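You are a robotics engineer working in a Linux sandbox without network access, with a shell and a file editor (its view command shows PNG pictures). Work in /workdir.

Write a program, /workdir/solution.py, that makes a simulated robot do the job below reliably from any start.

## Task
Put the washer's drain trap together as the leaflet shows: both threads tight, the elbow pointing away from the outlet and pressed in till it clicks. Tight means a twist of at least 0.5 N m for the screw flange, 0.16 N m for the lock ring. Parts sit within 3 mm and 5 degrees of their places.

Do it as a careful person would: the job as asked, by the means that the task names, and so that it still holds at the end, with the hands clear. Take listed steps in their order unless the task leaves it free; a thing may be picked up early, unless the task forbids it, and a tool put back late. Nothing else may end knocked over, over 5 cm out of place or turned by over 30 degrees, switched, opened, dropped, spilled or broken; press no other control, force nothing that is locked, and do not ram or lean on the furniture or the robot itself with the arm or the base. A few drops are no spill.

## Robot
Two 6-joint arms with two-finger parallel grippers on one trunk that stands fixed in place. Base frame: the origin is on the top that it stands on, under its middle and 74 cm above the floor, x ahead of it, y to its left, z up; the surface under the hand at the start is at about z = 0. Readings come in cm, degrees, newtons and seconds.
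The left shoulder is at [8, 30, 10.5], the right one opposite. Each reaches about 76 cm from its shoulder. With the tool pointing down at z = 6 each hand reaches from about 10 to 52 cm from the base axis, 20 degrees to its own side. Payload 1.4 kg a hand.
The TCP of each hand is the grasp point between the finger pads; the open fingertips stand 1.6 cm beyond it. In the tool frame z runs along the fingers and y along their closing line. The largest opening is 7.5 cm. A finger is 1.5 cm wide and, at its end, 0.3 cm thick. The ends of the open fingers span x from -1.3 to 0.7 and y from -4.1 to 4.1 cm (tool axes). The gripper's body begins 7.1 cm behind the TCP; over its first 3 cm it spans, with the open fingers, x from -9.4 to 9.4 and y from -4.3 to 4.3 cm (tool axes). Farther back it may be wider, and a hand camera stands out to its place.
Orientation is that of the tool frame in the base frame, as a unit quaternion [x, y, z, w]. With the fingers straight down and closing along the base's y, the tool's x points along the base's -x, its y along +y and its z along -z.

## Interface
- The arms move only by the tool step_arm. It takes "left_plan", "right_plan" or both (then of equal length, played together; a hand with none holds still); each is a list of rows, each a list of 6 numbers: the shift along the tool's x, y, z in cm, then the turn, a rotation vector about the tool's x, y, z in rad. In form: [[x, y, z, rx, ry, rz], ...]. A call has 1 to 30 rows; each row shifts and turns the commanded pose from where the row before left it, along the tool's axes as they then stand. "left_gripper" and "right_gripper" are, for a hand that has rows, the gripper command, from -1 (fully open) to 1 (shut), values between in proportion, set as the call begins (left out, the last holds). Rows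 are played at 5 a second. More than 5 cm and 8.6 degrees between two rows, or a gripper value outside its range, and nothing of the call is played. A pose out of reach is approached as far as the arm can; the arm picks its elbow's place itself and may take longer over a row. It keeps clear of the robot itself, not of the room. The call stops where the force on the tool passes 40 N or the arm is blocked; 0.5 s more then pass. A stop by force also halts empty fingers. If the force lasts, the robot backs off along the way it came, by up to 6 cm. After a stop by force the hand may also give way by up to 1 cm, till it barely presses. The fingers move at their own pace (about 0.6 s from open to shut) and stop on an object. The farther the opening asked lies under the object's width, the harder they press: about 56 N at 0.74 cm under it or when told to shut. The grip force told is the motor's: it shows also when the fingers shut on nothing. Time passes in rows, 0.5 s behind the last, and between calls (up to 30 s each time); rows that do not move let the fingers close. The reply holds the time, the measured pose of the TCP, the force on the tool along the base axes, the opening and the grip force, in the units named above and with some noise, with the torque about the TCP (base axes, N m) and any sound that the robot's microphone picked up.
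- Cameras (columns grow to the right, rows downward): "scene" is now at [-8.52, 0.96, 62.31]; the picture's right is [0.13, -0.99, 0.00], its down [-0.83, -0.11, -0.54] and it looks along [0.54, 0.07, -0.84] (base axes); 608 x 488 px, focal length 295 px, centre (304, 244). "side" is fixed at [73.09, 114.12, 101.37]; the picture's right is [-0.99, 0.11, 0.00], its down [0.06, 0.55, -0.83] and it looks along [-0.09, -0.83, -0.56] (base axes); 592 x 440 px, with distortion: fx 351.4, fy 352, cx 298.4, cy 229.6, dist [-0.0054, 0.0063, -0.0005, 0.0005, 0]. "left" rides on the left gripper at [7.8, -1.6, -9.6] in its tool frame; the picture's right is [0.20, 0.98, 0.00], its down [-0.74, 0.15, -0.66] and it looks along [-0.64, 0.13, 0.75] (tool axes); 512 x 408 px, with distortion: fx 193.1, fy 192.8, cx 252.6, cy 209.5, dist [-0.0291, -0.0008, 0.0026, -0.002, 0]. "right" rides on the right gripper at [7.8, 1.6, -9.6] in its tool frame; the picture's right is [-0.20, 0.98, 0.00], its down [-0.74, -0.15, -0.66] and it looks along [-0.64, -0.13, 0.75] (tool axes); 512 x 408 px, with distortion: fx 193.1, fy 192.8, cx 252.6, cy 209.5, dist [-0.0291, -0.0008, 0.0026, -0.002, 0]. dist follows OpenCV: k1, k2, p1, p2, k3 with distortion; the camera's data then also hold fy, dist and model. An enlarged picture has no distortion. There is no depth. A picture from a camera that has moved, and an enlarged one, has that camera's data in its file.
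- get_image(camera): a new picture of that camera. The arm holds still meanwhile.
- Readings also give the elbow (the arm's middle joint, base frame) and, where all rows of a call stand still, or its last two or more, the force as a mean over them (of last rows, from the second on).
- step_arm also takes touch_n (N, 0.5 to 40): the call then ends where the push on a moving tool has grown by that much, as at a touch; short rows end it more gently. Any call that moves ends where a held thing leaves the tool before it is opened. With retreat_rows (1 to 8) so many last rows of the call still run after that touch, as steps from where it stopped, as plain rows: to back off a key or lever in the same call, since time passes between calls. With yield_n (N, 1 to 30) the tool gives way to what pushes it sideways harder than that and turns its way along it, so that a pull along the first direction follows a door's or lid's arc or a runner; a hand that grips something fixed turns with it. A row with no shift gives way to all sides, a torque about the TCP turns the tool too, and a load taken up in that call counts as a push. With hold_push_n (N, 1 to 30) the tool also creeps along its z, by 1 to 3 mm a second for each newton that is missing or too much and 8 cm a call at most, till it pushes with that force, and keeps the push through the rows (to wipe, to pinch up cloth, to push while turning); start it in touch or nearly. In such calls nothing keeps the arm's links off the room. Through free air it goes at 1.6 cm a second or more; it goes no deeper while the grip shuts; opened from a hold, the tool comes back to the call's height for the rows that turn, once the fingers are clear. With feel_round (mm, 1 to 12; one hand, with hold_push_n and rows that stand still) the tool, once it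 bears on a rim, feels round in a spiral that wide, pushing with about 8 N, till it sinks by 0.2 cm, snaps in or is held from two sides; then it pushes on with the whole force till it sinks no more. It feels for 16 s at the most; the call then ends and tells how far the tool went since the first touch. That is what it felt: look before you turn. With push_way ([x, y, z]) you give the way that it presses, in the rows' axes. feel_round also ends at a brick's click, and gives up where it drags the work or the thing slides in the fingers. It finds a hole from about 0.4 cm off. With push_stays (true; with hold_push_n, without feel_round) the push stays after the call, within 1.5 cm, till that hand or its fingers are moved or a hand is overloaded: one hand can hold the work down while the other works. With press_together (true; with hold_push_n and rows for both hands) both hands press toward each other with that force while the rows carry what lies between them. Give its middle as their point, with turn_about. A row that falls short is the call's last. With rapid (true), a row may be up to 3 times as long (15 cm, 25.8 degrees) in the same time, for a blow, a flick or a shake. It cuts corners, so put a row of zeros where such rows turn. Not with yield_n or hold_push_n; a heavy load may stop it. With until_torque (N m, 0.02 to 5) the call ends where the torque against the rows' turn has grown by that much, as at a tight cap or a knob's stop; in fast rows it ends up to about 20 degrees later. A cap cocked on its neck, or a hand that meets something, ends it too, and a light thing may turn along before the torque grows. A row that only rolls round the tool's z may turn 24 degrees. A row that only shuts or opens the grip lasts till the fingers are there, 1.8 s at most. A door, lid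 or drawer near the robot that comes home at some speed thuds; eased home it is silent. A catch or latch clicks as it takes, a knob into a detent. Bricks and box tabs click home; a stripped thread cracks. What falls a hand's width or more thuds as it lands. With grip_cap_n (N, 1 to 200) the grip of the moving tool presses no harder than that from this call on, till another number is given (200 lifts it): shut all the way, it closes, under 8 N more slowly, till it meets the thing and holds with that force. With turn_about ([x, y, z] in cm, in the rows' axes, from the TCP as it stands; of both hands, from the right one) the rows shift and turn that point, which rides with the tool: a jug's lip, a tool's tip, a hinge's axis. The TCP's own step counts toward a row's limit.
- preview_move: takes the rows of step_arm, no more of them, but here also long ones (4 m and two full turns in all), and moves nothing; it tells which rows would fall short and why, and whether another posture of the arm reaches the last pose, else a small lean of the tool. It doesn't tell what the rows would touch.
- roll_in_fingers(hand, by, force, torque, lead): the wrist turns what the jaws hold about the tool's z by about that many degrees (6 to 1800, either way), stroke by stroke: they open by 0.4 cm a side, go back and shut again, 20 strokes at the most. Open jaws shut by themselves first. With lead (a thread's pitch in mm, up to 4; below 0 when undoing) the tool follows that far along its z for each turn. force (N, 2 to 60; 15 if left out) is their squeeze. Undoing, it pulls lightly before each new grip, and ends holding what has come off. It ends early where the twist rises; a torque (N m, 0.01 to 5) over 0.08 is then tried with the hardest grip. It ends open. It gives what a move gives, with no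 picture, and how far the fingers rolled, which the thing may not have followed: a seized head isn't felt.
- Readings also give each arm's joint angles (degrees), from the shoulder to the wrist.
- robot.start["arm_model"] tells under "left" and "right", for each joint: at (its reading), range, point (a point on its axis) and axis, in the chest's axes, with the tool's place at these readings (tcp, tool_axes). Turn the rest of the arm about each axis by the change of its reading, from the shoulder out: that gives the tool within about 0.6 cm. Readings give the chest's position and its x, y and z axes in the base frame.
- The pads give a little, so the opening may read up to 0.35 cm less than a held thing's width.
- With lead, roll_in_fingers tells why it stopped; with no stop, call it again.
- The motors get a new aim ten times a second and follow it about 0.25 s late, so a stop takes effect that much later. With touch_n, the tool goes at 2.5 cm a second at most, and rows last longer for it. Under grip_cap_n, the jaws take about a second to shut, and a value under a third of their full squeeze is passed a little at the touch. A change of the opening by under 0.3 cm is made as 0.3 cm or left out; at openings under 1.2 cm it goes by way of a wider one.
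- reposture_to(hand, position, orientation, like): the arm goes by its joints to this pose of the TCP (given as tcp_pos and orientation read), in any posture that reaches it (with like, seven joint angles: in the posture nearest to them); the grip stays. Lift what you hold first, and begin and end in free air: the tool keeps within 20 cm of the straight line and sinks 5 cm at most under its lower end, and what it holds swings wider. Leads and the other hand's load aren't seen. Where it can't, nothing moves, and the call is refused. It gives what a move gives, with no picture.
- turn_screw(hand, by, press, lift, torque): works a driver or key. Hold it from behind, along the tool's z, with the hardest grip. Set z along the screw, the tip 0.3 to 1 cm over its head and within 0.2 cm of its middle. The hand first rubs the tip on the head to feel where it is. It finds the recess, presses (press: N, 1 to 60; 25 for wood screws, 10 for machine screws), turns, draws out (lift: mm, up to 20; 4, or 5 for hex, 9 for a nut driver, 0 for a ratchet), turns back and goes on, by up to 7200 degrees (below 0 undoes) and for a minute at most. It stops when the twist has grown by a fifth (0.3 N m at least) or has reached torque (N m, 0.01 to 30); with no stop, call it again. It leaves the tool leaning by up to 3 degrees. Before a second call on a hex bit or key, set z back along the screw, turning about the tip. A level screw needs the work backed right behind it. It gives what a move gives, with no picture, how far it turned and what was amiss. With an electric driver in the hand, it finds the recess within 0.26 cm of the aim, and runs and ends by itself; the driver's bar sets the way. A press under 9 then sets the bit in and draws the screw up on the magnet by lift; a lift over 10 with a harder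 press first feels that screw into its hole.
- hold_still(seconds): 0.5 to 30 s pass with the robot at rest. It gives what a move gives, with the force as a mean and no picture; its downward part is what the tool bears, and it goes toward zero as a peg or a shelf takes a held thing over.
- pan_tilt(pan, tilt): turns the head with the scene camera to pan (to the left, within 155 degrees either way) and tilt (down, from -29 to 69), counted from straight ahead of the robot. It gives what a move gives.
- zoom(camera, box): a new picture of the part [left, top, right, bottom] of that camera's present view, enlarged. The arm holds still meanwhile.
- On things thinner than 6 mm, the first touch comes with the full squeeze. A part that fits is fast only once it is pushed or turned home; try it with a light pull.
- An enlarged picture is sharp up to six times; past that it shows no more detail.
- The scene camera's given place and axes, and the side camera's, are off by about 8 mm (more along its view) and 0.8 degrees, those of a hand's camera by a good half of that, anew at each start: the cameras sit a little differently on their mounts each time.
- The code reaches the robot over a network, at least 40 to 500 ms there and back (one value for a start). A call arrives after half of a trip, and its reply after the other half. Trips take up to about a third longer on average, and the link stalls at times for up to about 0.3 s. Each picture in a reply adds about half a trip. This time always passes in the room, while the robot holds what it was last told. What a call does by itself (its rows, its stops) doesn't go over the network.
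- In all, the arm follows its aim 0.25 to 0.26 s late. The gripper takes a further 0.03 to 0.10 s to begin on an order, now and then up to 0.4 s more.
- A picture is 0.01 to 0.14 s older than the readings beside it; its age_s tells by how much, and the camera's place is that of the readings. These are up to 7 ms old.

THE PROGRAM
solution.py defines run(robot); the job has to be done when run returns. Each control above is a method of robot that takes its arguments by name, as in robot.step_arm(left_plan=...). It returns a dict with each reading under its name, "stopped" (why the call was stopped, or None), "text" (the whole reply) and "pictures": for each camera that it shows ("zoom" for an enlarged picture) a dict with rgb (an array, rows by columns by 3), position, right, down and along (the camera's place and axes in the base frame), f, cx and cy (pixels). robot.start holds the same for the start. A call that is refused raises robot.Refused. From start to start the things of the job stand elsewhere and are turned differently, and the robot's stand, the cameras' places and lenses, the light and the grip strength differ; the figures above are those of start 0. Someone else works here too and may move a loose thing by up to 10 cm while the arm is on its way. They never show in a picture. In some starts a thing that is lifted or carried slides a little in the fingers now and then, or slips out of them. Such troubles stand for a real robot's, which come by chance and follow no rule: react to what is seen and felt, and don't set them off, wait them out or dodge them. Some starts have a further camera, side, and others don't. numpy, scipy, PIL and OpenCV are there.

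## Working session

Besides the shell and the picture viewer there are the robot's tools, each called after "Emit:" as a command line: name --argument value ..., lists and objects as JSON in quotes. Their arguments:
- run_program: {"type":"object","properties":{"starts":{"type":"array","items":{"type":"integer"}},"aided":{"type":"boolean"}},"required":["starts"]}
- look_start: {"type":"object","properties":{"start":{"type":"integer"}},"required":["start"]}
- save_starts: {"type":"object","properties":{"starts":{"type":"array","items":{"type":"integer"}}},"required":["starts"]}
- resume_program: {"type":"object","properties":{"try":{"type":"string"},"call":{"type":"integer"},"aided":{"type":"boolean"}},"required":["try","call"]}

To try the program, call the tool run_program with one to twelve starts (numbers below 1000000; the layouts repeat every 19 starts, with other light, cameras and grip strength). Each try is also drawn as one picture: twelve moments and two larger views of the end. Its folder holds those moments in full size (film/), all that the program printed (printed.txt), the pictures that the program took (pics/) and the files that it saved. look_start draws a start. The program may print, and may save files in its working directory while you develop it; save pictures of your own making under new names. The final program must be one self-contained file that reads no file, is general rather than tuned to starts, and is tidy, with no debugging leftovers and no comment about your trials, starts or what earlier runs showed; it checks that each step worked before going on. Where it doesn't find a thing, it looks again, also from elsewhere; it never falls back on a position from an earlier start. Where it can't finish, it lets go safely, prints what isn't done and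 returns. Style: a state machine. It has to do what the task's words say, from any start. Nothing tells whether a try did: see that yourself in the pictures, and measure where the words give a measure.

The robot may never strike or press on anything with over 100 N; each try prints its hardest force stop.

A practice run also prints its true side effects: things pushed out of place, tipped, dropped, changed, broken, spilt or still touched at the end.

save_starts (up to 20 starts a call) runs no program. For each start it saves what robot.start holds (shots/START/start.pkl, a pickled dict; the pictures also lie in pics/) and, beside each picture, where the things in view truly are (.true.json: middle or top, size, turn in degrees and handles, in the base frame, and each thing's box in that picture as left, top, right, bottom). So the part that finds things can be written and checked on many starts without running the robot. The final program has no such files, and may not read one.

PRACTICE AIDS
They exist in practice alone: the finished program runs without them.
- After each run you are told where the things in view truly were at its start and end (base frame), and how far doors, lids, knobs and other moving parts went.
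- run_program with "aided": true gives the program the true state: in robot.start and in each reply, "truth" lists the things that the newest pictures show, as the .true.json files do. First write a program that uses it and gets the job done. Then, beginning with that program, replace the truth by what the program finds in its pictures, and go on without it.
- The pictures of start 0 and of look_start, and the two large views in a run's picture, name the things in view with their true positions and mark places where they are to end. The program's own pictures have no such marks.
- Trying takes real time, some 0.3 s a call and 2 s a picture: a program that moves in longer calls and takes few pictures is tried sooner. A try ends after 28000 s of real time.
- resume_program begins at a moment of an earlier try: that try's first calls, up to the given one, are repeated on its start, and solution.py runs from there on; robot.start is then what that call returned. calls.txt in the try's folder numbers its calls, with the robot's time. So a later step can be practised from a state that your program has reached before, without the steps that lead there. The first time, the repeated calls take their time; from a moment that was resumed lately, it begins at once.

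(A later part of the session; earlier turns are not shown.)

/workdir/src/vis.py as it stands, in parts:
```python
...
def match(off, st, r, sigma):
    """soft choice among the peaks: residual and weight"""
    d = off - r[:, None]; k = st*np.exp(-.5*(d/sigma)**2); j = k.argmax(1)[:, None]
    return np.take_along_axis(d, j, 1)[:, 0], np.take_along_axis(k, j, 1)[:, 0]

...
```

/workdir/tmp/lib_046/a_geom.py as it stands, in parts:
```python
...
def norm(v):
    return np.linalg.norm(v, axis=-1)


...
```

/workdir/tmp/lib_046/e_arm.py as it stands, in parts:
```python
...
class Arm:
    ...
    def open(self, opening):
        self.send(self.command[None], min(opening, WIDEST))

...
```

Emit:
run_program --starts '[74,75,76,77,78,79,80,81,82,83,84,85]' --aided true

```text
start 74: the program ran to its end; ended at 1260 s after 738 calls; force stops 0; side effects: none; picture: runs/046_start74/film.png
truly, at the start (base frame, cm): water seal cup middle [37.1, -30.6, 3.7], turned -72.0 degrees; flange gasket middle [40.0, 18.0, 2.4], turned -90.0 degrees; odour pipe middle [33.9, -19.7, 5.6], turned 139.0 degrees; lint basket middle [11.1, -2.1, 2.7], turned -83.0 degrees; rubber bush middle [12.4, 6.5, 1.1], turned 48.0 degrees; screw flange middle [21.3, -25.8, 3.3], turned 145.0 degrees; lock ring middle [21.9, 18.0, 2.6], turned -118.0 degrees; hose elbow middle [20.8, -11.1, 2.5], turned -20.0 degrees; trap pot middle [36.5, -2.4, 5.5], turned -90.0 degrees; trap board middle [34.5, -3.0, 1.5], turned -90.0 degrees; trap leaflet middle [61.5, -8.5, 13.3], turned -87.0 degrees; yellow t-shirt middle [35.0, -58.1, 0.2], its own corners (two of the hem, then the upper outer ends) [[51.7, -35.0, 0.2], [18.4, -35.0, 0.2], [9.8, -69.6, 0.3], [60.2, -69.6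, 0.3]], the middle of its top edge [35.0, -78.4, 0.2], 100% lying open
truly, at the end (base frame, cm): water seal cup middle [36.6, -2.8, 6.3], turned -32.0 degrees; flange gasket middle [36.5, -2.9, 10.0], turned -64.0 degrees; odour pipe middle [36.6, -2.8, 10.0], turned 160.0 degrees; lint basket middle [36.6, -2.8, 13.7], turned 140.0 degrees; rubber bush middle [36.6, -2.8, 16.1], turned 23.0 degrees; screw flange middle [36.6, -2.9, 11.5], turned -159.0 degrees; lock ring middle [36.6, -2.9, 14.7], turned -157.0 degrees; hose elbow middle [36.7, -4.8, 18.3], turned -88.0 degrees; yellow t-shirt middle [35.0, -58.1, 0.2], its own corners (two of the hem, then the upper outer ends) [[51.7, -35.0, 0.2], [18.4, -35.0, 0.2], [9.8, -69.6, 0.3], [60.2, -69.6, 0.3]], the middle of its top edge [35.0, -78.4, 0.2], 100% lying open; trap pot middle [36.6, -2.3, 5.5], turned -90.0 degrees
Setback: no way to take the elbow.
The drain trap is put together.

start 75: the program ran to its end; ended at 1328 s after 770 calls; force stops 0; side effects: none; picture: runs/046_start75/film.png
truly, at the start (base frame, cm): water seal cup middle [35.3, -24.4, 3.7], turned 124.0 degrees; flange gasket middle [40.0, 13.0, 2.4], turned -90.0 degrees; odour pipe middle [46.3, -26.6, 5.6], turned -74.0 degrees; lint basket middle [23.6, 7.4, 3.6], turned 25.0 degrees; rubber bush middle [13.0, 4.7, 1.1], turned 139.0 degrees; screw flange middle [23.1, -28.8, 3.3], turned 178.0 degrees; lock ring middle [25.3, 15.3, 2.6], turned -179.0 degrees; hose elbow middle [17.3, -12.3, 1.7], turned 82.0 degrees; trap pot middle [36.5, -7.4, 5.5], turned -90.0 degrees; trap board middle [34.5, -8.0, 1.5], turned -90.0 degrees; trap leaflet middle [63.1, -12.8, 13.3], turned -92.0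 degrees; yellow t-shirt middle [35.0, -63.1, 0.2], its own corners (two of the hem, then the upper outer ends) [[51.7, -40.0, 0.2], [18.4, -40.0, 0.2], [9.8, -74.6, 0.3], [60.2, -74.6, 0.3]], the middle of its top edge [35.0, -83.4, 0.2], 100% lying open
truly, at the end (base frame, cm): water seal cup middle [36.7, -8.2, 6.3], turned 144.0 degrees; flange gasket middle [36.5, -8.2, 10.0], turned -70.0 degrees; odour pipe middle [36.6, -8.1, 10.0], turned -64.0 degrees; lint basket middle [36.6, -8.0, 13.7], turned -5.0 degrees; rubber bush middle [36.6, -8.2, 16.1], turned 101.0 degrees; screw flange middle [36.6, -8.2, 11.5], turned -129.0 degrees; lock ring middle [36.6, -8.2, 14.7], turned 102.0 degrees; hose elbow middle [36.7, -10.3, 18.2], turned -87.0 degrees; yellow t-shirt middle [35.0, -63.1, 0.2], its own corners (two of the hem, then the upper outer ends) [[51.7, -40.0, 0.2], [18.4, -40.0, 0.2], [9.8, -74.6, 0.3], [60.2, -74.6, 0.3]], the middle of its top edge [35.0, -83.4, 0.2], 100% lying open; trap pot middle [36.6, -7.6, 5.5], turned -90.0 degrees; trap board middle [34.6, -8.1, 1.5], turned -90.0 degrees
Setback: the right hand lost what it held.
Setback: the right hand lost what it held.
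Setback: the right arm cannot reach.
Setback: the elbow sits badly in the fingers.
The drain trap is put together.

start 76: the program ran to its end; ended at 1205 s after 693 calls; force stops 0; side effects: none; picture: runs/046_start76/film.png
truly, at the start (base frame, cm): water seal cup middle [44.9, -10.6, 3.7], turned 0.0 degrees; flange gasket middle [40.0, 28.0, 2.4], turned -90.0 degrees; odour pipe middle [40.5, -20.3, 5.6], turned -37.0 degrees; lint basket middle [25.0, 19.5, 3.6], turned -90.0 degrees; rubber bush middle [13.9, 19.7, 1.1], turned -38.0 degrees; screw flange middle [28.5, -15.8, 3.3], turned -90.0 degrees; lock ring middle [21.9, 32.3, 2.6], turned -96.0 degrees; hose elbow middle [16.3, 5.0, 1.7], turned 36.0 degrees; yellow t-shirt middle [35.0, -48.1, 0.2], its own corners (two of the hem, then the upper outer ends) [[51.7, -25.0, 0.2], [18.4, -25.0, 0.2], [9.8, -59.6, 0.3], [60.2, -59.6, 0.3]], the middle of its top edge [35.0, -68.4, 0.2], 100% lying open; trap pot middle [36.5, 7.6, 5.5], turned -90.0 degrees; trap board middle [34.5, 7.0, 1.5], turned -90.0 degrees; trap leaflet middle [62.7, 10.8, 13.3], turned -94.0 degrees; folded green t-shirt middle [65.9, 17.5, -14.4], turned 1.0 degrees; folded blue t-shirt middle [65.6, 17.3, -16.5], turned -1.0 degrees; clothes tray middle [65.6, 17.2, -16.7], turned -90.0 degrees
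truly, at the end (base frame, cm): water seal cup middle [36.6, 7.0, 6.3], turned 21.0 degrees; flange gasket middle [36.6, 6.9, 10.0], turned -48.0 degrees; odour pipe middle [36.5, 6.9, 10.0], turned 3.0 degrees; lint basket middle [36.5, 7.0, 13.7], turned -130.0 degrees; rubber bush middle [36.5, 6.9, 16.1], turned 28.0 degrees; screw flange middle [36.5, 6.9, 11.5], turned -73.0 degrees; lock ring middle [36.5, 6.9, 14.7], turned 130.0 degrees; hose elbow middle [36.6, 4.8, 18.2], turned -88.0 degrees; yellow t-shirt middle [35.0, -48.1, 0.2], its own corners (two of the hem, then the upper outer ends) [[51.7, -25.0, 0.2], [18.4, -25.0, 0.2], [9.8, -59.6, 0.3], [60.2, -59.6, 0.3]], the middle of its top edge [35.0, -68.4, 0.2], 100% lying open; trap pot middle [36.5, 7.5, 5.5], turned -90.0 degrees; trap board middle [34.5, 7.0, 1.5], turned -90.0 degrees
The drain trap is put together.

start 77: the program ran to its end; ended at 1098 s after 644 calls; force stops 0; side effects: none; picture: runs/046_start77/film.png
truly, at the start (base frame, cm): water seal cup middle [44.3, -20.8, 3.7], turned 12.0 degrees; flange gasket middle [40.0, 18.0, 2.4], turned -90.0 degrees; odour pipe middle [41.3, -31.1, 5.6], turned 16.0 degrees; lint basket middle [15.0, 6.8, 2.7], turned 78.0 degrees; rubber bush middle [11.1, -0.9, 1.1], turned 92.0 degrees; screw flange middle [28.5, -25.8, 3.3], turned -90.0 degrees; lock ring middle [22.7, 21.5, 2.6], turned -70.0 degrees; hose elbow middle [18.2, -8.0, 1.6], turned 113.0 degrees; trap leaflet middle [60.7, -10.9, 13.3], turned -90.0 degrees; trap pot middle [36.5, -2.4, 5.5], turned -90.0 degrees; trap board middle [34.5, -3.0, 1.5], turned -90.0 degrees; yellow t-shirt middle [35.0, -58.1, 0.2], its own corners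 (two of the hem, then the upper outer ends) [[51.7, -35.0, 0.2], [18.4, -35.0, 0.2], [9.8, -69.6, 0.3], [60.2, -69.6, 0.3]], the middle of its top edge [35.0, -78.4, 0.2], 100% lying open; clip-on peg middle [27.0, 32.2, -29.5], turned -180.0 degrees; clip-on peg middle [27.0, 36.0, -29.5], turned -180.0 degrees; clip-on peg jaw middle [26.1, 35.0, -30.7], turned to -0.0 degrees (shut 0.0, open 30.0)
truly, at the end (base frame, cm): water seal cup middle [36.5, -3.0, 6.3], turned 31.0 degrees; flange gasket middle [36.6, -3.0, 10.0], turned -59.0 degrees; odour pipe middle [36.5, -3.1, 10.0], turned 57.0 degrees; lint basket middle [36.5, -3.1, 13.7], turned 100.0 degrees; rubber bush middle [36.4, -3.0, 16.1], turned 134.0 degrees; screw flange middle [36.5, -3.0, 11.5], turned -64.0 degrees; lock ring middle [36.5, -3.0, 14.7], turned -145.0 degrees; hose elbow middle [36.5, -5.1, 18.2], turned -89.0 degrees; yellow t-shirt middle [35.0, -58.1, 0.2], its own corners (two of the hem, then the upper outer ends) [[51.7, -35.0, 0.2], [18.4, -35.0, 0.2], [9.8, -69.6, 0.3], [60.2, -69.6, 0.3]], the middle of its top edge [35.0, -78.4, 0.2], 100% lying open
truly, parts that move: clip-on peg jaw turns from 0 (shut) to 30 (open) degrees: -0 at the start, -0 to -0 on the way, -0 at the end
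The drain trap is put together.

start 78: the program ran to its end; ended at 1560 s after 809 calls; force stops 0; side effects: none; picture: runs/046_start78/film.png
truly, at the start (base frame, cm): water seal cup middle [39.3, -16.1, 3.7], turned 78.0 degrees; flange gasket middle [40.0, 18.0, 2.4], turned -90.0 degrees; odour pipe middle [43.0, -27.5, 5.6], turned -89.0 degrees; lint basket middle [22.8, 9.2, 3.6], turned -26.0 degrees; rubber bush middle [17.8, -3.0, 1.1], turned -125.0 degrees; screw flange middle [28.5, -25.8, 3.3], turned -90.0 degrees; lock ring middle [26.5, 25.1, 2.6], turned 139.0 degrees; hose elbow middle [15.6, -13.4, 1.7], turned -74.0 degrees; trap pot middle [36.5, -2.4, 5.5], turned -90.0 degrees; trap board middle [34.5, -3.0, 1.5], turned -90.0 degrees; yellow t-shirt middle [35.0, -58.1, 0.2], its own corners (two of the hem, then the upper outer ends) [[51.7, -35.0, 0.2], [18.4, -35.0, 0.2], [9.8, -69.6, 0.3], [60.2, -69.6, 0.3]], the middle of its top edge [35.0, -78.4, 0.2], 100% lying open; trap leaflet middle [63.5, 2.4, 13.3], turned -95.0 degrees
truly, at the end (base frame, cm): water seal cup middle [36.5, -2.8, 6.3], turned 96.0 degrees; flange gasket middle [36.4, -3.0, 10.0], turned -56.0 degrees; odour pipe middle [36.5, -2.9, 10.0], turned -48.0 degrees; lint basket middle [36.5, -2.8, 13.7], turned -8.0 degrees; rubber bush middle [36.5, -2.9, 16.1], turned -158.0 degrees; screw flange middle [36.5, -3.0, 11.5], turned -55.0 degrees; lock ring middle [36.5, -3.0, 14.7], turned 69.0 degrees; hose elbow middle [36.5, -5.1, 18.2], turned -90.0 degrees; yellow t-shirt middle [35.0, -58.1, 0.2], its own corners (two of the hem, then the upper outer ends) [[51.7, -35.0, 0.2], [18.4, -35.0, 0.2], [9.8, -69.6, 0.3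], [60.2, -69.6, 0.3]], the middle of its top edge [35.0, -78.4, 0.2], 100% lying open
Setback: the basket caught on its way in.
Setback: the basket caught on its way in.
Setback: the basket caught on its way in.
Setback: the basket caught on its way in.
Setback: the basket caught on its way in.
The drain trap is put together.

start 79: the program ran to its end; ended at 1219 s after 783 calls; force stops 0; side effects: none; picture: runs/046_start79/film.png
truly, at the start (base frame, cm): water seal cup middle [44.7, -8.7, 3.7], turned 51.0 degrees; flange gasket middle [40.0, 28.0, 2.4], turned -90.0 degrees; odour pipe middle [32.4, -8.1, 5.6], turned 96.0 degrees; lint basket middle [15.8, 18.5, 1.8], turned -94.0 degrees; rubber bush middle [18.2, 8.7, 1.1], turned 106.0 degrees; screw flange middle [20.0, -15.7, 3.2], turned 116.0 degrees; lock ring middle [19.7, 34.7, 2.3], turned 161.0 degrees; hose elbow middle [15.2, -0.5, 1.7], turned 28.0 degrees; yellow t-shirt middle [35.0, -48.1, 0.2], its own corners (two of the hem, then the upper outer ends) [[51.7, -25.0, 0.2], [18.4, -25.0, 0.2], [9.8, -59.6, 0.3], [60.2, -59.6, 0.3]], the middle of its top edge [35.0, -68.4, 0.2], 100% lying open; trap pot middle [36.5, 7.6, 5.5], turned -90.0 degrees; trap board middle [34.5, 7.0, 1.5], turned -90.0 degrees; trap leaflet middle [61.7, 14.8, 13.3], turned -90.0 degrees; clothes tray middle [65.6, 17.2, -16.7], turned -90.0 degrees
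truly, at the end (base frame, cm): water seal cup middle [36.7, 7.0, 6.3], turned 74.0 degrees; flange gasket middle [36.5, 7.0, 10.0], turned -48.0 degrees; odour pipe middle [36.6, 7.1, 10.0], turned 118.0 degrees; lint basket middle [36.6, 7.0, 13.7], turned 108.0 degrees; rubber bush middle [36.5, 7.0, 16.1], turned 160.0 degrees; screw flange middle [36.6, 7.0, 11.5], turned 159.0 degrees; lock ring middle [36.6, 7.0, 14.7], turned 160.0 degrees; hose elbow middle [36.6, 4.9, 18.2], turned -90.0 degrees; yellow t-shirt middle [35.0, -48.1, 0.2], its own corners (two of the hem, then the upper outer ends) [[51.7, -25.0, 0.2], [18.4, -25.0, 0.2], [9.8, -59.6, 0.3], [60.2, -59.6, 0.3]], the middle of its top edge [35.0, -68.4, 0.2], 100% lying open; trap pot middle [36.6, 7.6, 5.5], turned -90.0 degrees; trap board middle [34.5, 7.0, 1.5], turned -90.0 degrees
Setback: the left arm cannot get there.
Setback: the left arm cannot get there.
Setback: the elbow caught on its way in.
The drain trap is put together.

start 80: the program ran to its end; ended at 1160 s after 685 calls; force stops 0; side effects: none; picture: runs/046_start80/film.png
truly, at the start (base frame, cm): water seal cup middle [45.6, -21.8, 3.7], turned 144.0 degrees; flange gasket middle [40.0, 13.0, 2.4], turned -90.0 degrees; odour pipe middle [46.8, -30.3, 5.6], turned -95.0 degrees; lint basket middle [17.3, -4.3, 2.7], turned -130.0 degrees; rubber bush middle [21.4, 3.2, 2.0], turned 67.0 degrees; screw flange middle [25.3, -30.7, 3.3], turned -132.0 degrees; lock ring middle [19.8, 12.1, 2.4], turned 103.0 degrees; hose elbow middle [15.5, -15.3, 1.7], turned 100.0 degrees; trap pot middle [36.5, -7.4, 5.5], turned -90.0 degrees; trap board middle [34.5, -8.0, 1.5], turned -90.0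 degrees; trap leaflet middle [62.2, -15.6, 13.3], turned -88.0 degrees; yellow t-shirt middle [35.0, -63.1, 0.2], its own corners (two of the hem, then the upper outer ends) [[51.7, -40.0, 0.2], [18.4, -40.0, 0.2], [9.8, -74.6, 0.3], [60.2, -74.6, 0.3]], the middle of its top edge [35.0, -83.4, 0.2], 100% lying open
truly, at the end (base frame, cm): water seal cup middle [36.5, -7.9, 6.3], turned 123.0 degrees; flange gasket middle [36.5, -7.9, 10.0], turned -79.0 degrees; odour pipe middle [36.5, -8.0, 10.0], turned -55.0 degrees; rubber bush middle [36.5, -8.0, 16.1], turned 25.0 degrees; screw flange middle [36.5, -7.9, 11.5], turned -66.0 degrees; lock ring middle [36.5, -7.9, 14.7], turned 144.0 degrees; hose elbow middle [36.5, -10.0, 18.2], turned -90.0 degrees; yellow t-shirt middle [35.0, -63.1, 0.2], its own corners (two of the hem, then the upper outer ends) [[51.7, -40.0, 0.2], [18.4, -40.0, 0.2], [9.8, -74.6, 0.3], [60.2, -74.6, 0.3]], the middle of its top edge [35.0, -83.4, 0.2], 100% lying open; trap pot middle [36.5, -7.3, 5.5], turned -91.0 degrees; trap board middle [34.5, -7.9, 1.5], turned -90.0 degrees
The drain trap is put together.

start 81: the program ran to its end; ended at 1061 s after 682 calls; force stops 0; side effects: none; picture: runs/046_start81/film.png
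truly, at the start (base frame, cm): water seal cup middle [39.8, -15.1, 3.7], turned 97.0 degrees; flange gasket middle [40.0, 23.0, 2.4], turned -90.0 degrees; odour pipe middle [34.7, -23.4, 5.6], turned -24.0 degrees; lint basket middle [15.0, 6.5, 2.7], turned -61.0 degrees; rubber bush middle [13.2, 15.6, 1.1], turned 67.0 degrees; screw flange middle [21.5, -19.7, 3.3], turned -56.0 degrees; lock ring middle [24.6, 22.8, 2.6], turned -175.0 degrees; hose elbow middle [20.5, -4.4, 2.5], turned 107.0 degrees; yellow t-shirt middle [35.0, -53.1, 0.2], its own corners (two of the hem, then the upper outer ends) [[51.7, -30.0, 0.2], [18.4, -30.0, 0.2], [9.8, -64.6, 0.3], [60.2, -64.6, 0.3]], the middle of its top edge [35.0, -73.4, 0.2], 100% lying open; trap pot middle [36.5, 2.6, 5.5], turned -90.0 degrees; trap board middle [34.5, 2.0, 1.5], turned -90.0 degrees; trap leaflet middle [62.7, 8.8, 13.3], turned -91.0 degrees; clip-on peg middle [27.0, 29.6, -29.5], turned -180.0 degrees; clip-on peg middle [27.0, 33.4, -29.5], turned -180.0 degrees; clip-on peg middle [27.0, 37.2, -29.5], turned -180.0 degrees; clip-on peg jaw middle [26.1, 28.6, -30.7], turned to -0.0 degrees (shut 0.0, open 30.0)
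truly, at the end (base frame, cm): water seal cup middle [36.6, 1.9, 6.3], turned 120.0 degrees; flange gasket middle [36.5, 2.0, 10.0], turned -48.0 degrees; odour pipe middle [36.5, 2.0, 10.0], turned 16.0 degrees; rubber bush middle [36.5, 2.0, 16.1], turned 61.0 degrees; screw flange middle [36.5, 2.0, 11.5], turned -11.0 degrees; lock ring middle [36.5, 2.0, 14.7], turned 99.0 degrees; hose elbow middle [36.5, -0.1, 18.2], turned -90.0 degrees; yellow t-shirt middle [35.0, -53.1, 0.2], its own corners (two of the hem, then the upper outer ends) [[51.7, -30.0, 0.2], [18.4, -30.0, 0.2], [9.8, -64.6, 0.3], [60.2, -64.6, 0.3]], the middle of its top edge [35.0, -73.4, 0.2], 100% lying open; trap pot middle [36.5, 2.6, 5.5], turned -91.0 degrees
truly, parts that move: clip-on peg jaw turns from 0 (shut) to 30 (open) degrees: -0 at the start, -0 to -0 on the way, -0 at the end; clip-on peg jaw turns from 0 (shut) to 30 (open) degrees: -0 at the start, -0 to -0 on the way, -0 at the end; clip-on peg jaw turns from 0 (shut) to 30 (open) degrees: -0 at the start, -0 to -0 on the way, -0 at the end
Setback: the right hand lost what it held.
Setback: the right hand lost what it held.
The drain trap is put together.

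start 82: the program ran to its end; ended at 1201 s after 698 calls; force stops 0; side effects: none; picture: runs/046_start82/film.png
truly, at the start (base frame, cm): water seal cup middle [45.4, -16.1, 3.7], turned 148.0 degrees; flange gasket middle [40.0, 18.0, 2.4], turned -90.0 degrees; odour pipe middle [40.0, -25.3, 5.6], turned -175.0 degrees; lint basket middle [17.3, 11.3, 2.7], turned 132.0 degrees; rubber bush middle [13.0, 1.5, 1.1], turned -40.0 degrees; screw flange middle [28.0, -23.9, 3.3], turned 66.0 degrees; lock ring middle [28.7, 21.6, 2.6], turned 45.0 degrees; hose elbow middle [15.9, -9.0, 1.7], turned 153.0 degrees; trap pot middle [36.5, -2.4, 5.5], turned -90.0 degrees; trap board middle [34.5, -3.0, 1.5], turned -90.0 degrees; yellow t-shirt middle [35.0, -58.1, 0.2], its own corners (two of the hem, then the upper outer ends) [[51.7, -35.0, 0.2], [18.4, -35.0, 0.2], [9.8, -69.6, 0.3], [60.2, -69.6, 0.3]], the middle of its top edge [35.0, -78.4, 0.2], 100% lying open; trap leaflet middle [64.2, -8.1, 13.3], turned -88.0 degrees
truly, at the end (base frame, cm): flange gasket middle [36.6, -2.8, 10.0], turned -46.0 degrees; odour pipe middle [36.7, -2.9, 10.0], turned -155.0 degrees; lint basket middle [36.8, -2.9, 13.7], turned 86.0 degrees; rubber bush middle [36.7, -2.9, 16.1], turned -84.0 degrees; screw flange middle [36.6, -2.9, 11.5], turned 82.0 degrees; lock ring middle [36.6, -2.9, 14.7], turned -28.0 degrees; hose elbow middle [36.6, -5.0, 18.2], turned -90.0 degrees; yellow t-shirt middle [35.0, -58.1, 0.2], its own corners (two of the hem, then the upper outer ends) [[51.7, -35.0, 0.2], [18.4, -35.0, 0.2], [9.8, -69.6, 0.3], [60.2, -69.6, 0.3]], the middle of its top edge [35.0, -78.4, 0.2], 100% lying open
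The drain trap is put together.

start 83: the program ran to its end; ended at 1407 s after 849 calls; force stops 0; side effects: none; picture: runs/046_start83/film.png
truly, at the start (base frame, cm): water seal cup middle [42.5, -12.5, 3.7], turned -90.0 degrees; flange gasket middle [40.0, 23.0, 2.4], turned -90.0 degrees; odour pipe middle [37.4, -19.7, 5.6], turned 107.0 degrees; lint basket middle [15.6, 3.6, 2.7], turned 140.0 degrees; rubber bush middle [24.5, 6.0, 2.0], turned -90.0 degrees; screw flange middle [26.3, -19.4, 3.3], turned 101.0 degrees; lock ring middle [26.4, 22.4, 2.6], turned -173.0 degrees; hose elbow middle [15.8, -5.0, 1.7], turned 168.0 degrees; yellow t-shirt middle [35.0, -53.1, 0.2], its own corners (two of the hem, then the upper outer ends) [[51.7, -30.0, 0.2], [18.4, -30.0, 0.2], [9.8, -64.6, 0.3], [60.2, -64.6, 0.3]], the middle of its top edge [35.0, -73.4, 0.2], 100% lying open; trap pot middle [36.5, 2.6, 5.5], turned -90.0 degrees; trap board middle [34.5, 2.0, 1.5], turned -90.0 degrees; trap leaflet middle [65.4, -2.1, 13.3], turned -90.0 degrees; clip-on peg middle [27.0, 29.6, -29.5], turned -180.0 degrees; clip-on peg middle [27.0, 33.4, -29.5], turned -180.0 degrees; clip-on peg middle [27.0, 37.2, -29.5], turned -180.0 degrees; airer arm middle [41.8, 29.9, -32.0], turned 0.0 degrees
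truly, at the end (base frame, cm): water seal cup middle [36.7, 1.9, 6.3], turned -70.0 degrees; flange gasket middle [36.6, 2.0, 10.0], turned -47.0 degrees; odour pipe middle [36.5, 1.9, 10.0], turned 138.0 degrees; lint basket middle [36.6, 1.9, 13.7], turned 160.0 degrees; rubber bush middle [36.5, 1.9, 16.1], turned -81.0 degrees; screw flange middle [36.6, 1.9, 11.5], turned 128.0 degrees; lock ring middle [36.6, 1.9, 14.7], turned 97.0 degrees; hose elbow middle [36.6, -0.2, 18.2], turned -88.0 degrees; yellow t-shirt middle [35.0, -53.1, 0.2], its own corners (two of the hem, then the upper outer ends) [[51.7, -30.0, 0.2], [18.4, -30.0, 0.2], [9.8, -64.6, 0.3], [60.2, -64.6, 0.3]], the middle of its top edge [35.0, -73.4, 0.2], 100% lying open; trap pot middle [36.6, 2.5, 5.5], turned -90.0 degrees
truly, parts that move: clip-on peg jaw turns from 0 (shut) to 30 (open) degrees: -0 at the start, -0 to -0 on the way, -0 at the end; clip-on peg jaw turns from 0 (shut) to 30 (open) degrees: -0 at the start, -0 to -0 on the way, -0 at the end; clip-on peg jaw turns from 0 (shut) to 30 (open) degrees: -0 at the start, -0 to -0 on the way, -0 at the end
Setback: the basket caught on its way in.
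Setback: the elbow caught on its way in.
Setback: the elbow caught on its way in.
Setback: the elbow caught on its way in.
Setback: the elbow caught on its way in.
The drain trap is put together.

start 84: the program ran to its end; ended at 1539 s after 893 calls; force stops 0; side effects: none; picture: runs/046_start84/film.png
truly, at the start (base frame, cm): water seal cup middle [45.8, -24.0, 3.7], turned 98.0 degrees; flange gasket middle [40.0, 18.0, 2.4], turned -90.0 degrees; odour pipe middle [32.9, -25.1, 5.6], turned 78.0 degrees; lint basket middle [10.3, 8.7, 2.7], turned 48.0 degrees; rubber bush middle [20.2, 0.6, 1.7], turned -112.0 degrees; screw flange middle [19.7, -26.3, 3.1], turned -156.0 degrees; lock ring middle [28.0, 23.7, 2.6], turned 41.0 degrees; hose elbow middle [24.5, -10.2, 3.9], turned -90.0 degrees; trap pot middle [36.5, -2.4, 5.5], turned -90.0 degrees; trap board middle [34.5, -3.0, 1.5], turned -90.0 degrees; yellow t-shirt middle [35.0, -58.1, 0.2], its own corners (two of the hem, then the upper outer ends) [[51.7, -35.0, 0.2], [18.4, -35.0, 0.2], [9.8, -69.6, 0.3], [60.2, -69.6, 0.3]], the middle of its top edge [35.0, -78.4, 0.2], 100% lying open; trap leaflet middle [61.5, 2.6, 13.3], turned -92.0 degrees; clothes tray middle [65.6, 7.2, -16.7], turned -90.0 degrees
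truly, at the end (base frame, cm): water seal cup middle [36.7, -3.2, 6.3], turned 128.0 degrees; flange gasket middle [36.7, -3.1, 10.0], turned -28.0 degrees; odour pipe middle [36.7, -3.2, 10.0], turned 116.0 degrees; lint basket middle [36.7, -3.2, 13.7], turned 51.0 degrees; rubber bush middle [36.7, -3.2, 16.1], turned 20.0 degrees; screw flange middle [36.6, -3.1, 11.5], turned -92.0 degrees; lock ring middle [36.6, -3.1, 14.7], turned -43.0 degrees; hose elbow middle [36.6, -5.2, 18.2], turned -90.0 degrees; yellow t-shirt middle [35.0, -58.1, 0.2], its own corners (two of the hem, then the upper outer ends) [[51.7, -35.0, 0.2], [18.4, -35.0, 0.2], [9.8, -69.6, 0.3], [60.2, -69.6, 0.3]], the middle of its top edge [35.0, -78.4, 0.2], 100% lying open
Setback: the right hand lost what it held.
Setback: the basket caught on its way in.
Setback: the basket caught on its way in.
Setback: the lock ring caught on its way in.
The drain trap is put together.

start 85: the program ran to its end; ended at 1165 s after 774 calls; force stops 0; side effects: none; picture: runs/046_start85/film.png
truly, at the start (base frame, cm): water seal cup middle [41.3, -8.2, 3.7], turned 158.0 degrees; flange gasket middle [40.0, 28.0, 2.4], turned -90.0 degrees; odour pipe middle [38.7, -18.4, 5.6], turned -153.0 degrees; lint basket middle [15.4, 22.0, 1.8], turned -118.0 degrees; rubber bush middle [13.5, 11.8, 1.1], turned 104.0 degrees; screw flange middle [23.9, -14.5, 3.3], turned -149.0 degrees; lock ring middle [20.1, 33.0, 2.4], turned -153.0 degrees; hose elbow middle [14.8, 2.6, 1.7], turned 170.0 degrees; yellow t-shirt middle [35.0, -48.1, 0.2], its own corners (two of the hem, then the upper outer ends) [[51.7, -25.0, 0.2], [18.4, -25.0, 0.2], [9.8, -59.6, 0.3],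 [60.2, -59.6, 0.3]], the middle of its top edge [35.0, -68.4, 0.2], 100% lying open; trap pot middle [36.5, 7.6, 5.5], turned -90.0 degrees; trap board middle [34.5, 7.0, 1.5], turned -90.0 degrees; trap leaflet middle [63.7, 7.8, 13.3], turned -86.0 degrees; clothes tray middle [65.6, 17.2, -16.7], turned -90.0 degrees
truly, at the end (base frame, cm): water seal cup middle [36.6, 7.1, 6.3], turned 176.0 degrees; flange gasket middle [36.6, 7.0, 10.0], turned -62.0 degrees; odour pipe middle [36.6, 7.1, 10.0], turned -115.0 degrees; lint basket middle [36.6, 7.1, 13.7], turned 85.0 degrees; rubber bush middle [36.5, 7.0, 16.1], turned 115.0 degrees; screw flange middle [36.5, 7.0, 11.5], turned -133.0 degrees; lock ring middle [36.5, 7.0, 14.7], turned 68.0 degrees; hose elbow middle [36.5, 4.9, 18.2], turned -90.0 degrees; yellow t-shirt middle [35.0, -48.1, 0.2], its own corners (two of the hem, then the upper outer ends) [[51.7, -25.0, 0.2], [18.4, -25.0, 0.2], [9.8, -59.6, 0.3], [60.2, -59.6, 0.3]], the middle of its top edge [35.0, -68.4, 0.2], 100% lying open; trap pot middle [36.5, 7.6, 5.5], turned -91.0 degrees; trap board middle [34.5, 7.0, 1.5], turned -90.0 degrees
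Setback: the basket sits badly in the fingers.
Setback: the lock ring is not where it was.
Setback: the lock ring could not be lined up.
Setback: the fingers did not get round the elbow.
The drain trap is put together.
```

```bash
cd /workdir && cat solution.py; cat sh.sh show.sh; for s in 74 75 78 79 83 84 85; do echo "-- $s"; grep -A1 -E "^PRINT Setback" runs/046_start$s/out.txt | grep -v '^--' | cut -c1-150; done
```

```text
import sys; sys.path.insert(0,'/workdir')
from harness import *
def run(robot):
    J,s=begin(robot)
    drive(J,s)
    report(J)
    end()
#!/bin/bash
# sh.sh RUN FROM TO [width]
awk -v f=$2 -v t=$3 '{n=$0; if (n !~ /#/) n=last; else {sub(/^[^#]*#/,"",n); n+=0}; last=n; if (n>=f && n<=t) print}' runs/$1/out.txt | grep -v 'fit station' | sed -E 's/\{.grip_cap_n.: ([0-9]+)\}/cap\1/; s/  +/ /g; s/\[ /[/g; s/ from\([^)]*\)//' | cut -c1-${4:-170}
#!/bin/bash
# show.sh RUN [from] : condensed log (drops single settle steps and station fits)
grep -v 'fit station' runs/$1/out.txt | awk -v f=${2:-0} '{n=$0; sub(/^[^#]*#/,"",n); n+=0; if (n>=f || n==0) print}' | awk '{ if ($0 ~ / n1  tool/ && $0 !~ /\] [a-z]/) {c++; last=$0} else { if (c) print last " (x" c ")"; c=0; print } }' | cut -c1-${3:-210}
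-- 74
PRINT Setback: no way to take the elbow.
   at approach:249 < point:328
-- 75
PRINT Setback: the right hand lost what it held.
   at send:195 < send:20 < relax:316 < screw:298
PRINT Setback: the right hand lost what it held.
   at send:195 < send:20 < follow:229 < trace:247 < glide:253 < lift:276 < pick:120
PRINT Setback: the right arm cannot reach.
   at trace:246 < glide:253 < insert:183
PRINT Setback: the elbow sits badly in the fingers.
== #668 elbow set_down cpu118 wall2111 t1160
-- 78
PRINT Setback: the basket caught on its way in.
== #383 basket align cpu114 wall1211 t762
PRINT Setback: the basket caught on its way in.
== #415 basket align cpu117 wall1297 t806
PRINT Setback: the basket caught on its way in.
== #447 basket align cpu121 wall1366 t848
PRINT Setback: the basket caught on its way in.
== #479 basket align cpu124 wall1440 t891
PRINT Setback: the basket caught on its way in.
== #508 basket set_down cpu127 wall1497 t928
-- 79
PRINT Setback: the left arm cannot get there.
   at settle:265 < seize:260 < pick:118
PRINT Setback: the left arm cannot get there.
   at settle:265 < seize:260 < pick:118
PRINT Setback: the elbow caught on its way in.
== #705 elbow align cpu161 wall2033 t1121
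-- 83
PRINT Setback: the basket caught on its way in.
== #409 basket align cpu93 wall1172 t707
PRINT Setback: the elbow caught on its way in.
== #691 elbow align cpu127 wall2305 t1199
PRINT Setback: the elbow caught on its way in.
== #721 elbow align cpu131 wall2417 t1235
PRINT Setback: the elbow caught on its way in.
== #753 elbow align cpu136 wall2537 t1272
PRINT Setback: the elbow caught on its way in.
== #793 elbow align cpu142 wall2687 t1320
-- 84
PRINT Setback: the right hand lost what it held.
   at send:195 < send:20 < follow:229 < swing:238 < take:172 < travel:167 < carry:133
PRINT Setback: the basket caught on its way in.
== #491 basket align cpu110 wall1409 t867
PRINT Setback: the basket caught on its way in.
== #545 basket align cpu116 wall1525 t934
PRINT Setback: the lock ring caught on its way in.
== #642 lockring align cpu131 wall1827 t1062
-- 85
PRINT Setback: the basket sits badly in the fingers.
== #371 basket set_down cpu86 wall968 t566
PRINT Setback: the lock ring is not where it was.
   at refresh:224 < seize:256 < pick:118
PRINT Setback: the lock ring could not be lined up.
   at align:162
PRINT Setback: the fingers did not get round the elbow.
   at seize:264 < point:329
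```

```bash
cd /workdir && cat > tmp/kstat.py <<'E'
import re,glob,sys,collections,numpy as np
D=collections.defaultdict(list)
for f in glob.glob('/workdir/runs/%s_start*/out.txt'%sys.argv[1]):
    st=''
    for l in open(f):
        if l.startswith('=='): st=l.split()[3]
        m=re.match(r'\s+#(\d+) fit (.+?) v(\d) s([\d.]+) k([\d.]+).*? c\[(.*?)\].*TRUE \[(.*?)\]',l)
        if m:
            c,t=[np.array(x.split(),float) for x in (m[6],m[7])]
            if np.linalg.norm(c-t)<.6 and (st!='take_stock' or m[3]=='2'): D[m[2],st if st in('check','pick','take_stock') else 'other'].append((float(m[5]),float(m[4]),f[-10:-8],m[1]))
for k in sorted(D):
    v=D[k]; print(k,len(v),'k',[x[0] for x in sorted(v)[:3]],sorted(v)[0][2:],'s',sorted(x[1] for x in v)[:3])
E
python tmp/kstat.py 046
```

```text
('basket', 'check') 12 k [0.97, 0.97, 0.97] ('82', '395') s [0.74, 0.76, 0.77]
('basket', 'other') 161 k [0.52, 0.52, 0.55] ('79', '388') s [0.39, 0.44, 0.44]
('basket', 'pick') 44 k [0.48, 0.53, 0.55] ('82', '365') s [0.39, 0.42, 0.44]
('basket', 'take_stock') 12 k [0.65, 0.66, 0.67] ('82', '71') s [0.64, 0.66, 0.66]
('bush', 'check') 12 k [0.82, 0.83, 0.86] ('82', '608') s [0.51, 0.52, 0.58]
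('bush', 'other') 86 k [0.62, 0.63, 0.67] ('78', '711') s [0.28, 0.29, 0.29]
('bush', 'pick') 47 k [0.59, 0.62, 0.64] ('84', '777') s [0.29, 0.29, 0.34]
('bush', 'take_stock') 12 k [0.81, 0.82, 0.82] ('84', '79') s [0.53, 0.55, 0.56]
('cup', 'check') 12 k [0.58, 0.6, 0.61] ('79', '147') s [0.54, 0.54, 0.59]
('cup', 'other') 127 k [0.12, 0.13, 0.16] ('79', '142') s [0.33, 0.33, 0.34]
('cup', 'pick') 40 k [0.24, 0.24, 0.26] ('78', '107') s [0.42, 0.42, 0.42]
('cup', 'take_stock') 12 k [0.45, 0.56, 0.59] ('78', '92') s [0.55, 0.59, 0.61]
('elbow', 'check') 28 k [0.15, 0.15, 0.18] ('74', '682') s [0.34, 0.34, 0.35]
('elbow', 'other') 141 k [0.17, 0.22, 0.22] ('75', '668') s [0.33, 0.33, 0.34]
('elbow', 'pick') 41 k [0.16, 0.18, 0.19] ('82', '625') s [0.37, 0.38, 0.39]
('elbow', 'take_stock') 12 k [0.36, 0.5, 0.52] ('82', '87') s [0.45, 0.45, 0.47]
('flange', 'check') 27 k [0.36, 0.37, 0.43] ('82', '302') s [0.36, 0.36, 0.4]
('flange', 'other') 92 k [0.24, 0.24, 0.25] ('74', '229') s [0.27, 0.32, 0.32]
('flange', 'pick') 41 k [0.25, 0.26, 0.27] ('84', '221') s [0.32, 0.32, 0.34]
('flange', 'take_stock') 12 k [0.59, 0.63, 0.67] ('74', '87') s [0.53, 0.55, 0.55]
('gasket', 'check') 20 k [0.72, 0.75, 0.76] ('80', '185') s [0.38, 0.53, 0.55]
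('gasket', 'other') 59 k [0.61, 0.71, 0.72] ('85', '190') s [0.25, 0.42, 0.46]
('gasket', 'pick') 36 k [0.7, 0.73, 0.77] ('82', '165') s [0.53, 0.6, 0.62]
('gasket', 'take_stock') 12 k [0.77, 0.85, 0.87] ('82', '63') s [0.62, 0.67, 0.68]
('lock ring', 'check') 30 k [0.43, 0.46, 0.46] ('75', '484') s [0.36, 0.37, 0.39]
('lock ring', 'other') 142 k [0.2, 0.22, 0.22] ('75', '467') s [0.22, 0.24, 0.32]
('lock ring', 'pick') 47 k [0.34, 0.38, 0.38] ('75', '462') s [0.34, 0.4, 0.4]
('lock ring', 'take_stock') 12 k [0.6, 0.63, 0.67] ('80', '76') s [0.45, 0.48, 0.49]
('pipe', 'check') 12 k [0.47, 0.6, 0.61] ('82', '348') s [0.53, 0.53, 0.55]
('pipe', 'other') 126 k [0.12, 0.12, 0.16] ('74', '342') s [0.33, 0.34, 0.34]
('pipe', 'pick') 43 k [0.17, 0.17, 0.26] ('74', '318') s [0.41, 0.41, 0.44]
('pipe', 'take_stock') 12 k [0.41, 0.48, 0.55] ('82', '67') s [0.5, 0.52, 0.57]
```

```bash
cd /workdir && ./sh.sh 046_start78 335 416 150 | grep -E "fit|==|PRINT| n[2-9]| n[1-9][0-9]" | cut -c1-150 | head -70
```

```text
 #340 l n4 open0.0 cap25 tool(-14.11 12.87 5.47 t154.7@-50 y-50) w3.74 g24 F[0. -1.2 -0.8] M[0. -0.04 0.04] 
 #341 l n6 tool(-13.92 12.56 9.47 t153.8@-50 y-50) w3.74 g24 F[-0.9 -0.8 -2.6] M[-0.04 -0.04 0.09] 
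 #342 fit basket v1 s0.62 k0.55 e41 sh0.92 (-13.39 11.99 4.99 t0.2@-170 y-0) c[-13.4 11.99 7.64] TRUE [-13.6 12.1 7.6] t0 y-26.0
== #342 basket carry cpu108 wall1130 t706
 #343 l n2 tool(-13.25 11.28 12.62 t151.5@-52 y-54) w3.74 g24 F[-2.4 1.7 -2.6] M[-0.03 -0.08 -0.04] 
 #344 l n11 tool(-1.63 2.11 23.77 t150.2@-49 y-50) w3.74 g24 F[-4.9 3.8 -6.2] M[-0.06 -0.05 0.06] 
 #345 l n2 tool(-0.44 0.78 21.93 t153.0@-49 y-49) w3.74 g24 F[-2.6 3.3 -3.9] M[-0.07 -0.03 0.05] 
 #346 fit basket v1 s0.65 k0.64 e45 sh0.91 (0.21 -0.05 17.43 t1.1@138 y1) c[0.18 -0.02 20.08] TRUE [0. 0.3 19.9] t1 y-26.0
 #347 r n10 tool(-7.89 -9.80 24.98 t133.0@57 y69) w6.56 g0 F[-0.3 -0.2 2.3] M[-0.09 0.09 -0.05] 
 #349 fit basket v2 s0.55 k0.64 e31 sh0.92 (-0.02 0.27 17.33 t0.9@138 y1) c[-0.05 0.3 19.98] TRUE [0. 0.3 19.9] t1 y-26.0
== #349 basket align cpu110 wall1146 t716
 #350 l n5 tool(-0.43 0.50 20.31 t153.9@-50 y-50) w3.74 g24 F[5.8 -5.6 3.8] M[0.01 0.02 -0.07] 
 #352 fit basket v2 s0.58 k0.71 e37 sh0.91 (0.07 -0.11 15.74 t0.4@143 y0) c[0.05 -0.09 18.39] TRUE [0.1 -0.1 18.4] t1 y-26.0
 #353 l n5 tool(-0.57 0.48 19.75 t153.8@-50 y-51) w3.74 g24 F[5.8 -4.5 4.3] M[0.07 0.07 -0.05] 
 #355 fit basket v2 s0.60 k0.73 e40 sh0.92 (0.00 -0.05 15.20 t0.5@99 y-0) c[0. -0.02 17.85] TRUE [0. 0. 17.8] t1 y-26.0
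== #355 basket insert cpu111 wall1157 t724
 #356 l n5 tool(-0.52 0.47 18.59 t153.7@-50 y-51) w3.74 g24 F[4.9 -4.3 2.3] M[0.04 0.08 -0.03] 
 #358 fit basket v2 s0.59 k0.63 e38 sh0.89 (-0.02 -0.12 13.96 t0.6@97 y-0) c[-0.03 -0.09 16.61] TRUE [0. -0.1 16.6] t1 y-26.0
 #359 l n2 tool(-0.46 0.42 18.59 t153.4@-50 y-50) w3.74 g24 F[3.9 -3.5 3.4] M[0.04 0.07 -0.05] 
 #361 fit basket v2 s0.60 k0.67 e39 sh0.89 (0.07 -0.12 13.99 t0.7@112 y0) c[0.05 -0.08 16.64] TRUE [0.1 -0.1 16.6] t1 y-26.0
 #366 l n9 tool(-0.37 0.41 18.94 t152.9@-49 y-48) w3.74 g24 F[4.9 -3.2 2.9] M[0.03 0.06 -0.05] 
 #368 fit basket v2 s0.60 k0.71 e40 sh0.91 (0.15 -0.15 14.31 t1.2@153 y-0) c[0.09 -0.12 16.96] TRUE [0.1 -0.1 16.9] t2 y-26.0
 #373 l n9 tool(-0.52 0.67 19.19 t153.2@-49 y-48) w3.74 g24 F[2.2 0.2 1.1] M[0.01 0.05 -0.07] 
 #375 fit basket v2 s0.57 k0.73 e37 sh0.91 (0.11 0.18 14.64 t0.7@141 y-0) c[0.08 0.2 17.29] TRUE [0.1 0.2 17.3] t2 y-26.0
 #380 l n9 tool(-0.53 0.51 19.63 t152.7@-48 y-47) w3.74 g24 F[1.9 -0.7 0.7] M[0.03 0.08 -0.05] 
 #382 fit basket v2 s0.58 k0.71 e37 sh0.92 (-0.06 -0.01 15.02 t1.1@133 y-0) c[-0.09 0.03 17.67] TRUE [-0.1 0. 17.6] t2 y-26.0
 #383 l n2 tool(-0.58 0.44 21.40 t151.1@-48 y-48) w3.74 g23 F[-4.2 5.8 -4.6] M[-0.04 -0.04 -0.03] 
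PRINT Setback: the basket caught on its way in.
== #383 basket align cpu114 wall1211 t762
 #384 l n5 tool(-0.50 0.38 19.75 t153.4@-48 y-48) w3.74 g24 F[6.5 -4.4 4.7] M[0. 0.12 -0.04] 
 #385 l n5 tool(-0.52 0.53 19.60 t153.7@-48 y-46) w3.74 g24 F[6.2 -5.2 4. ] M[0.03 0.06 -0.07] 
 #387 fit basket v2 s0.60 k0.71 e40 sh0.93 (0.10 0.01 15.06 t0.7@-175 y-0) c[0.07 0.01 17.71] TRUE [0.1 0. 17.7] t2 y-26.0
== #387 basket insert cpu114 wall1218 t766
 #388 l n4 tool(-0.52 0.62 18.40 t153.9@-47 y-46) w3.74 g24 F[4.8 -4.3 2.6] M[0.02 0.05 -0.08] 
 #390 fit basket v2 s0.59 k0.63 e38 sh0.87 (0.02 0.04 13.84 t0.5@173 y-0) c[-0. 0.04 16.49] TRUE [0. 0. 16.4] t1 y-26.0
 #391 l n5 tool(-0.43 0.47 17.67 t153.5@-47 y-46) w3.74 g24 F[4.9 -5.3 3.1] M[0.13 0.01 0. ] 
 #393 fit basket v2 s0.61 k0.57 e38 sh0.80 (0.05 -0.03 13.04 t0.6@-175 y0) c[0.02 -0.03 15.69] TRUE [0. -0.1 15.6] t1 y-25.0
 #398 l n9 tool(-0.48 0.46 17.93 t152.7@-49 y-49) w3.74 g24 F[2.7 -2.1 2.4] M[0.05 0.1 -0.07] 
 #400 fit basket v2 s0.58 k0.59 e35 sh0.83 (0.13 -0.02 13.36 t1.4@128 y-0) c[0.09 0.03 16.01] TRUE [0.1 0. 16. ] t2 y-25.0
 #405 l n9 tool(-0.56 0.42 18.52 t152.5@-49 y-48) w3.74 g23 F[-1.7 2. -2.8] M[0.03 0.01 -0.06] 
 #407 fit basket v2 s0.60 k0.63 e38 sh0.89 (0.01 -0.14 13.96 t1.5@118 y-0) c[-0.03 -0.08 16.61] TRUE [-0.1 -0.1 16.6] t2 y-25.0
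 #412 l n9 tool(-0.47 0.55 18.55 t153.3@-47 y-45) w3.74 g24 F[-0.9 3.6 -3. ] M[-0.04 -0.03 -0.05] 
 #414 fit basket v2 s0.59 k0.64 e38 sh0.89 (0.08 0.08 13.99 t0.5@134 y-0) c[0.06 0.1 16.64] TRUE [0. 0.1 16.6] t1 y-25.0
 #415 l n4 tool(-0.55 0.67 21.23 t152.1@-47 y-46) w3.74 g23 F[-4.9 4.2 -4.7] M[-0.01 -0.05 -0.03] 
PRINT Setback: the basket caught on its way in.
== #415 basket align cpu117 wall1297 t806
 #416 l n5 tool(-0.61 0.78 19.72 t154.1@-47 y-46) w3.74 g24 F[4.2 -5.4 4.6] M[0.04 0.07 -0.07] 
```

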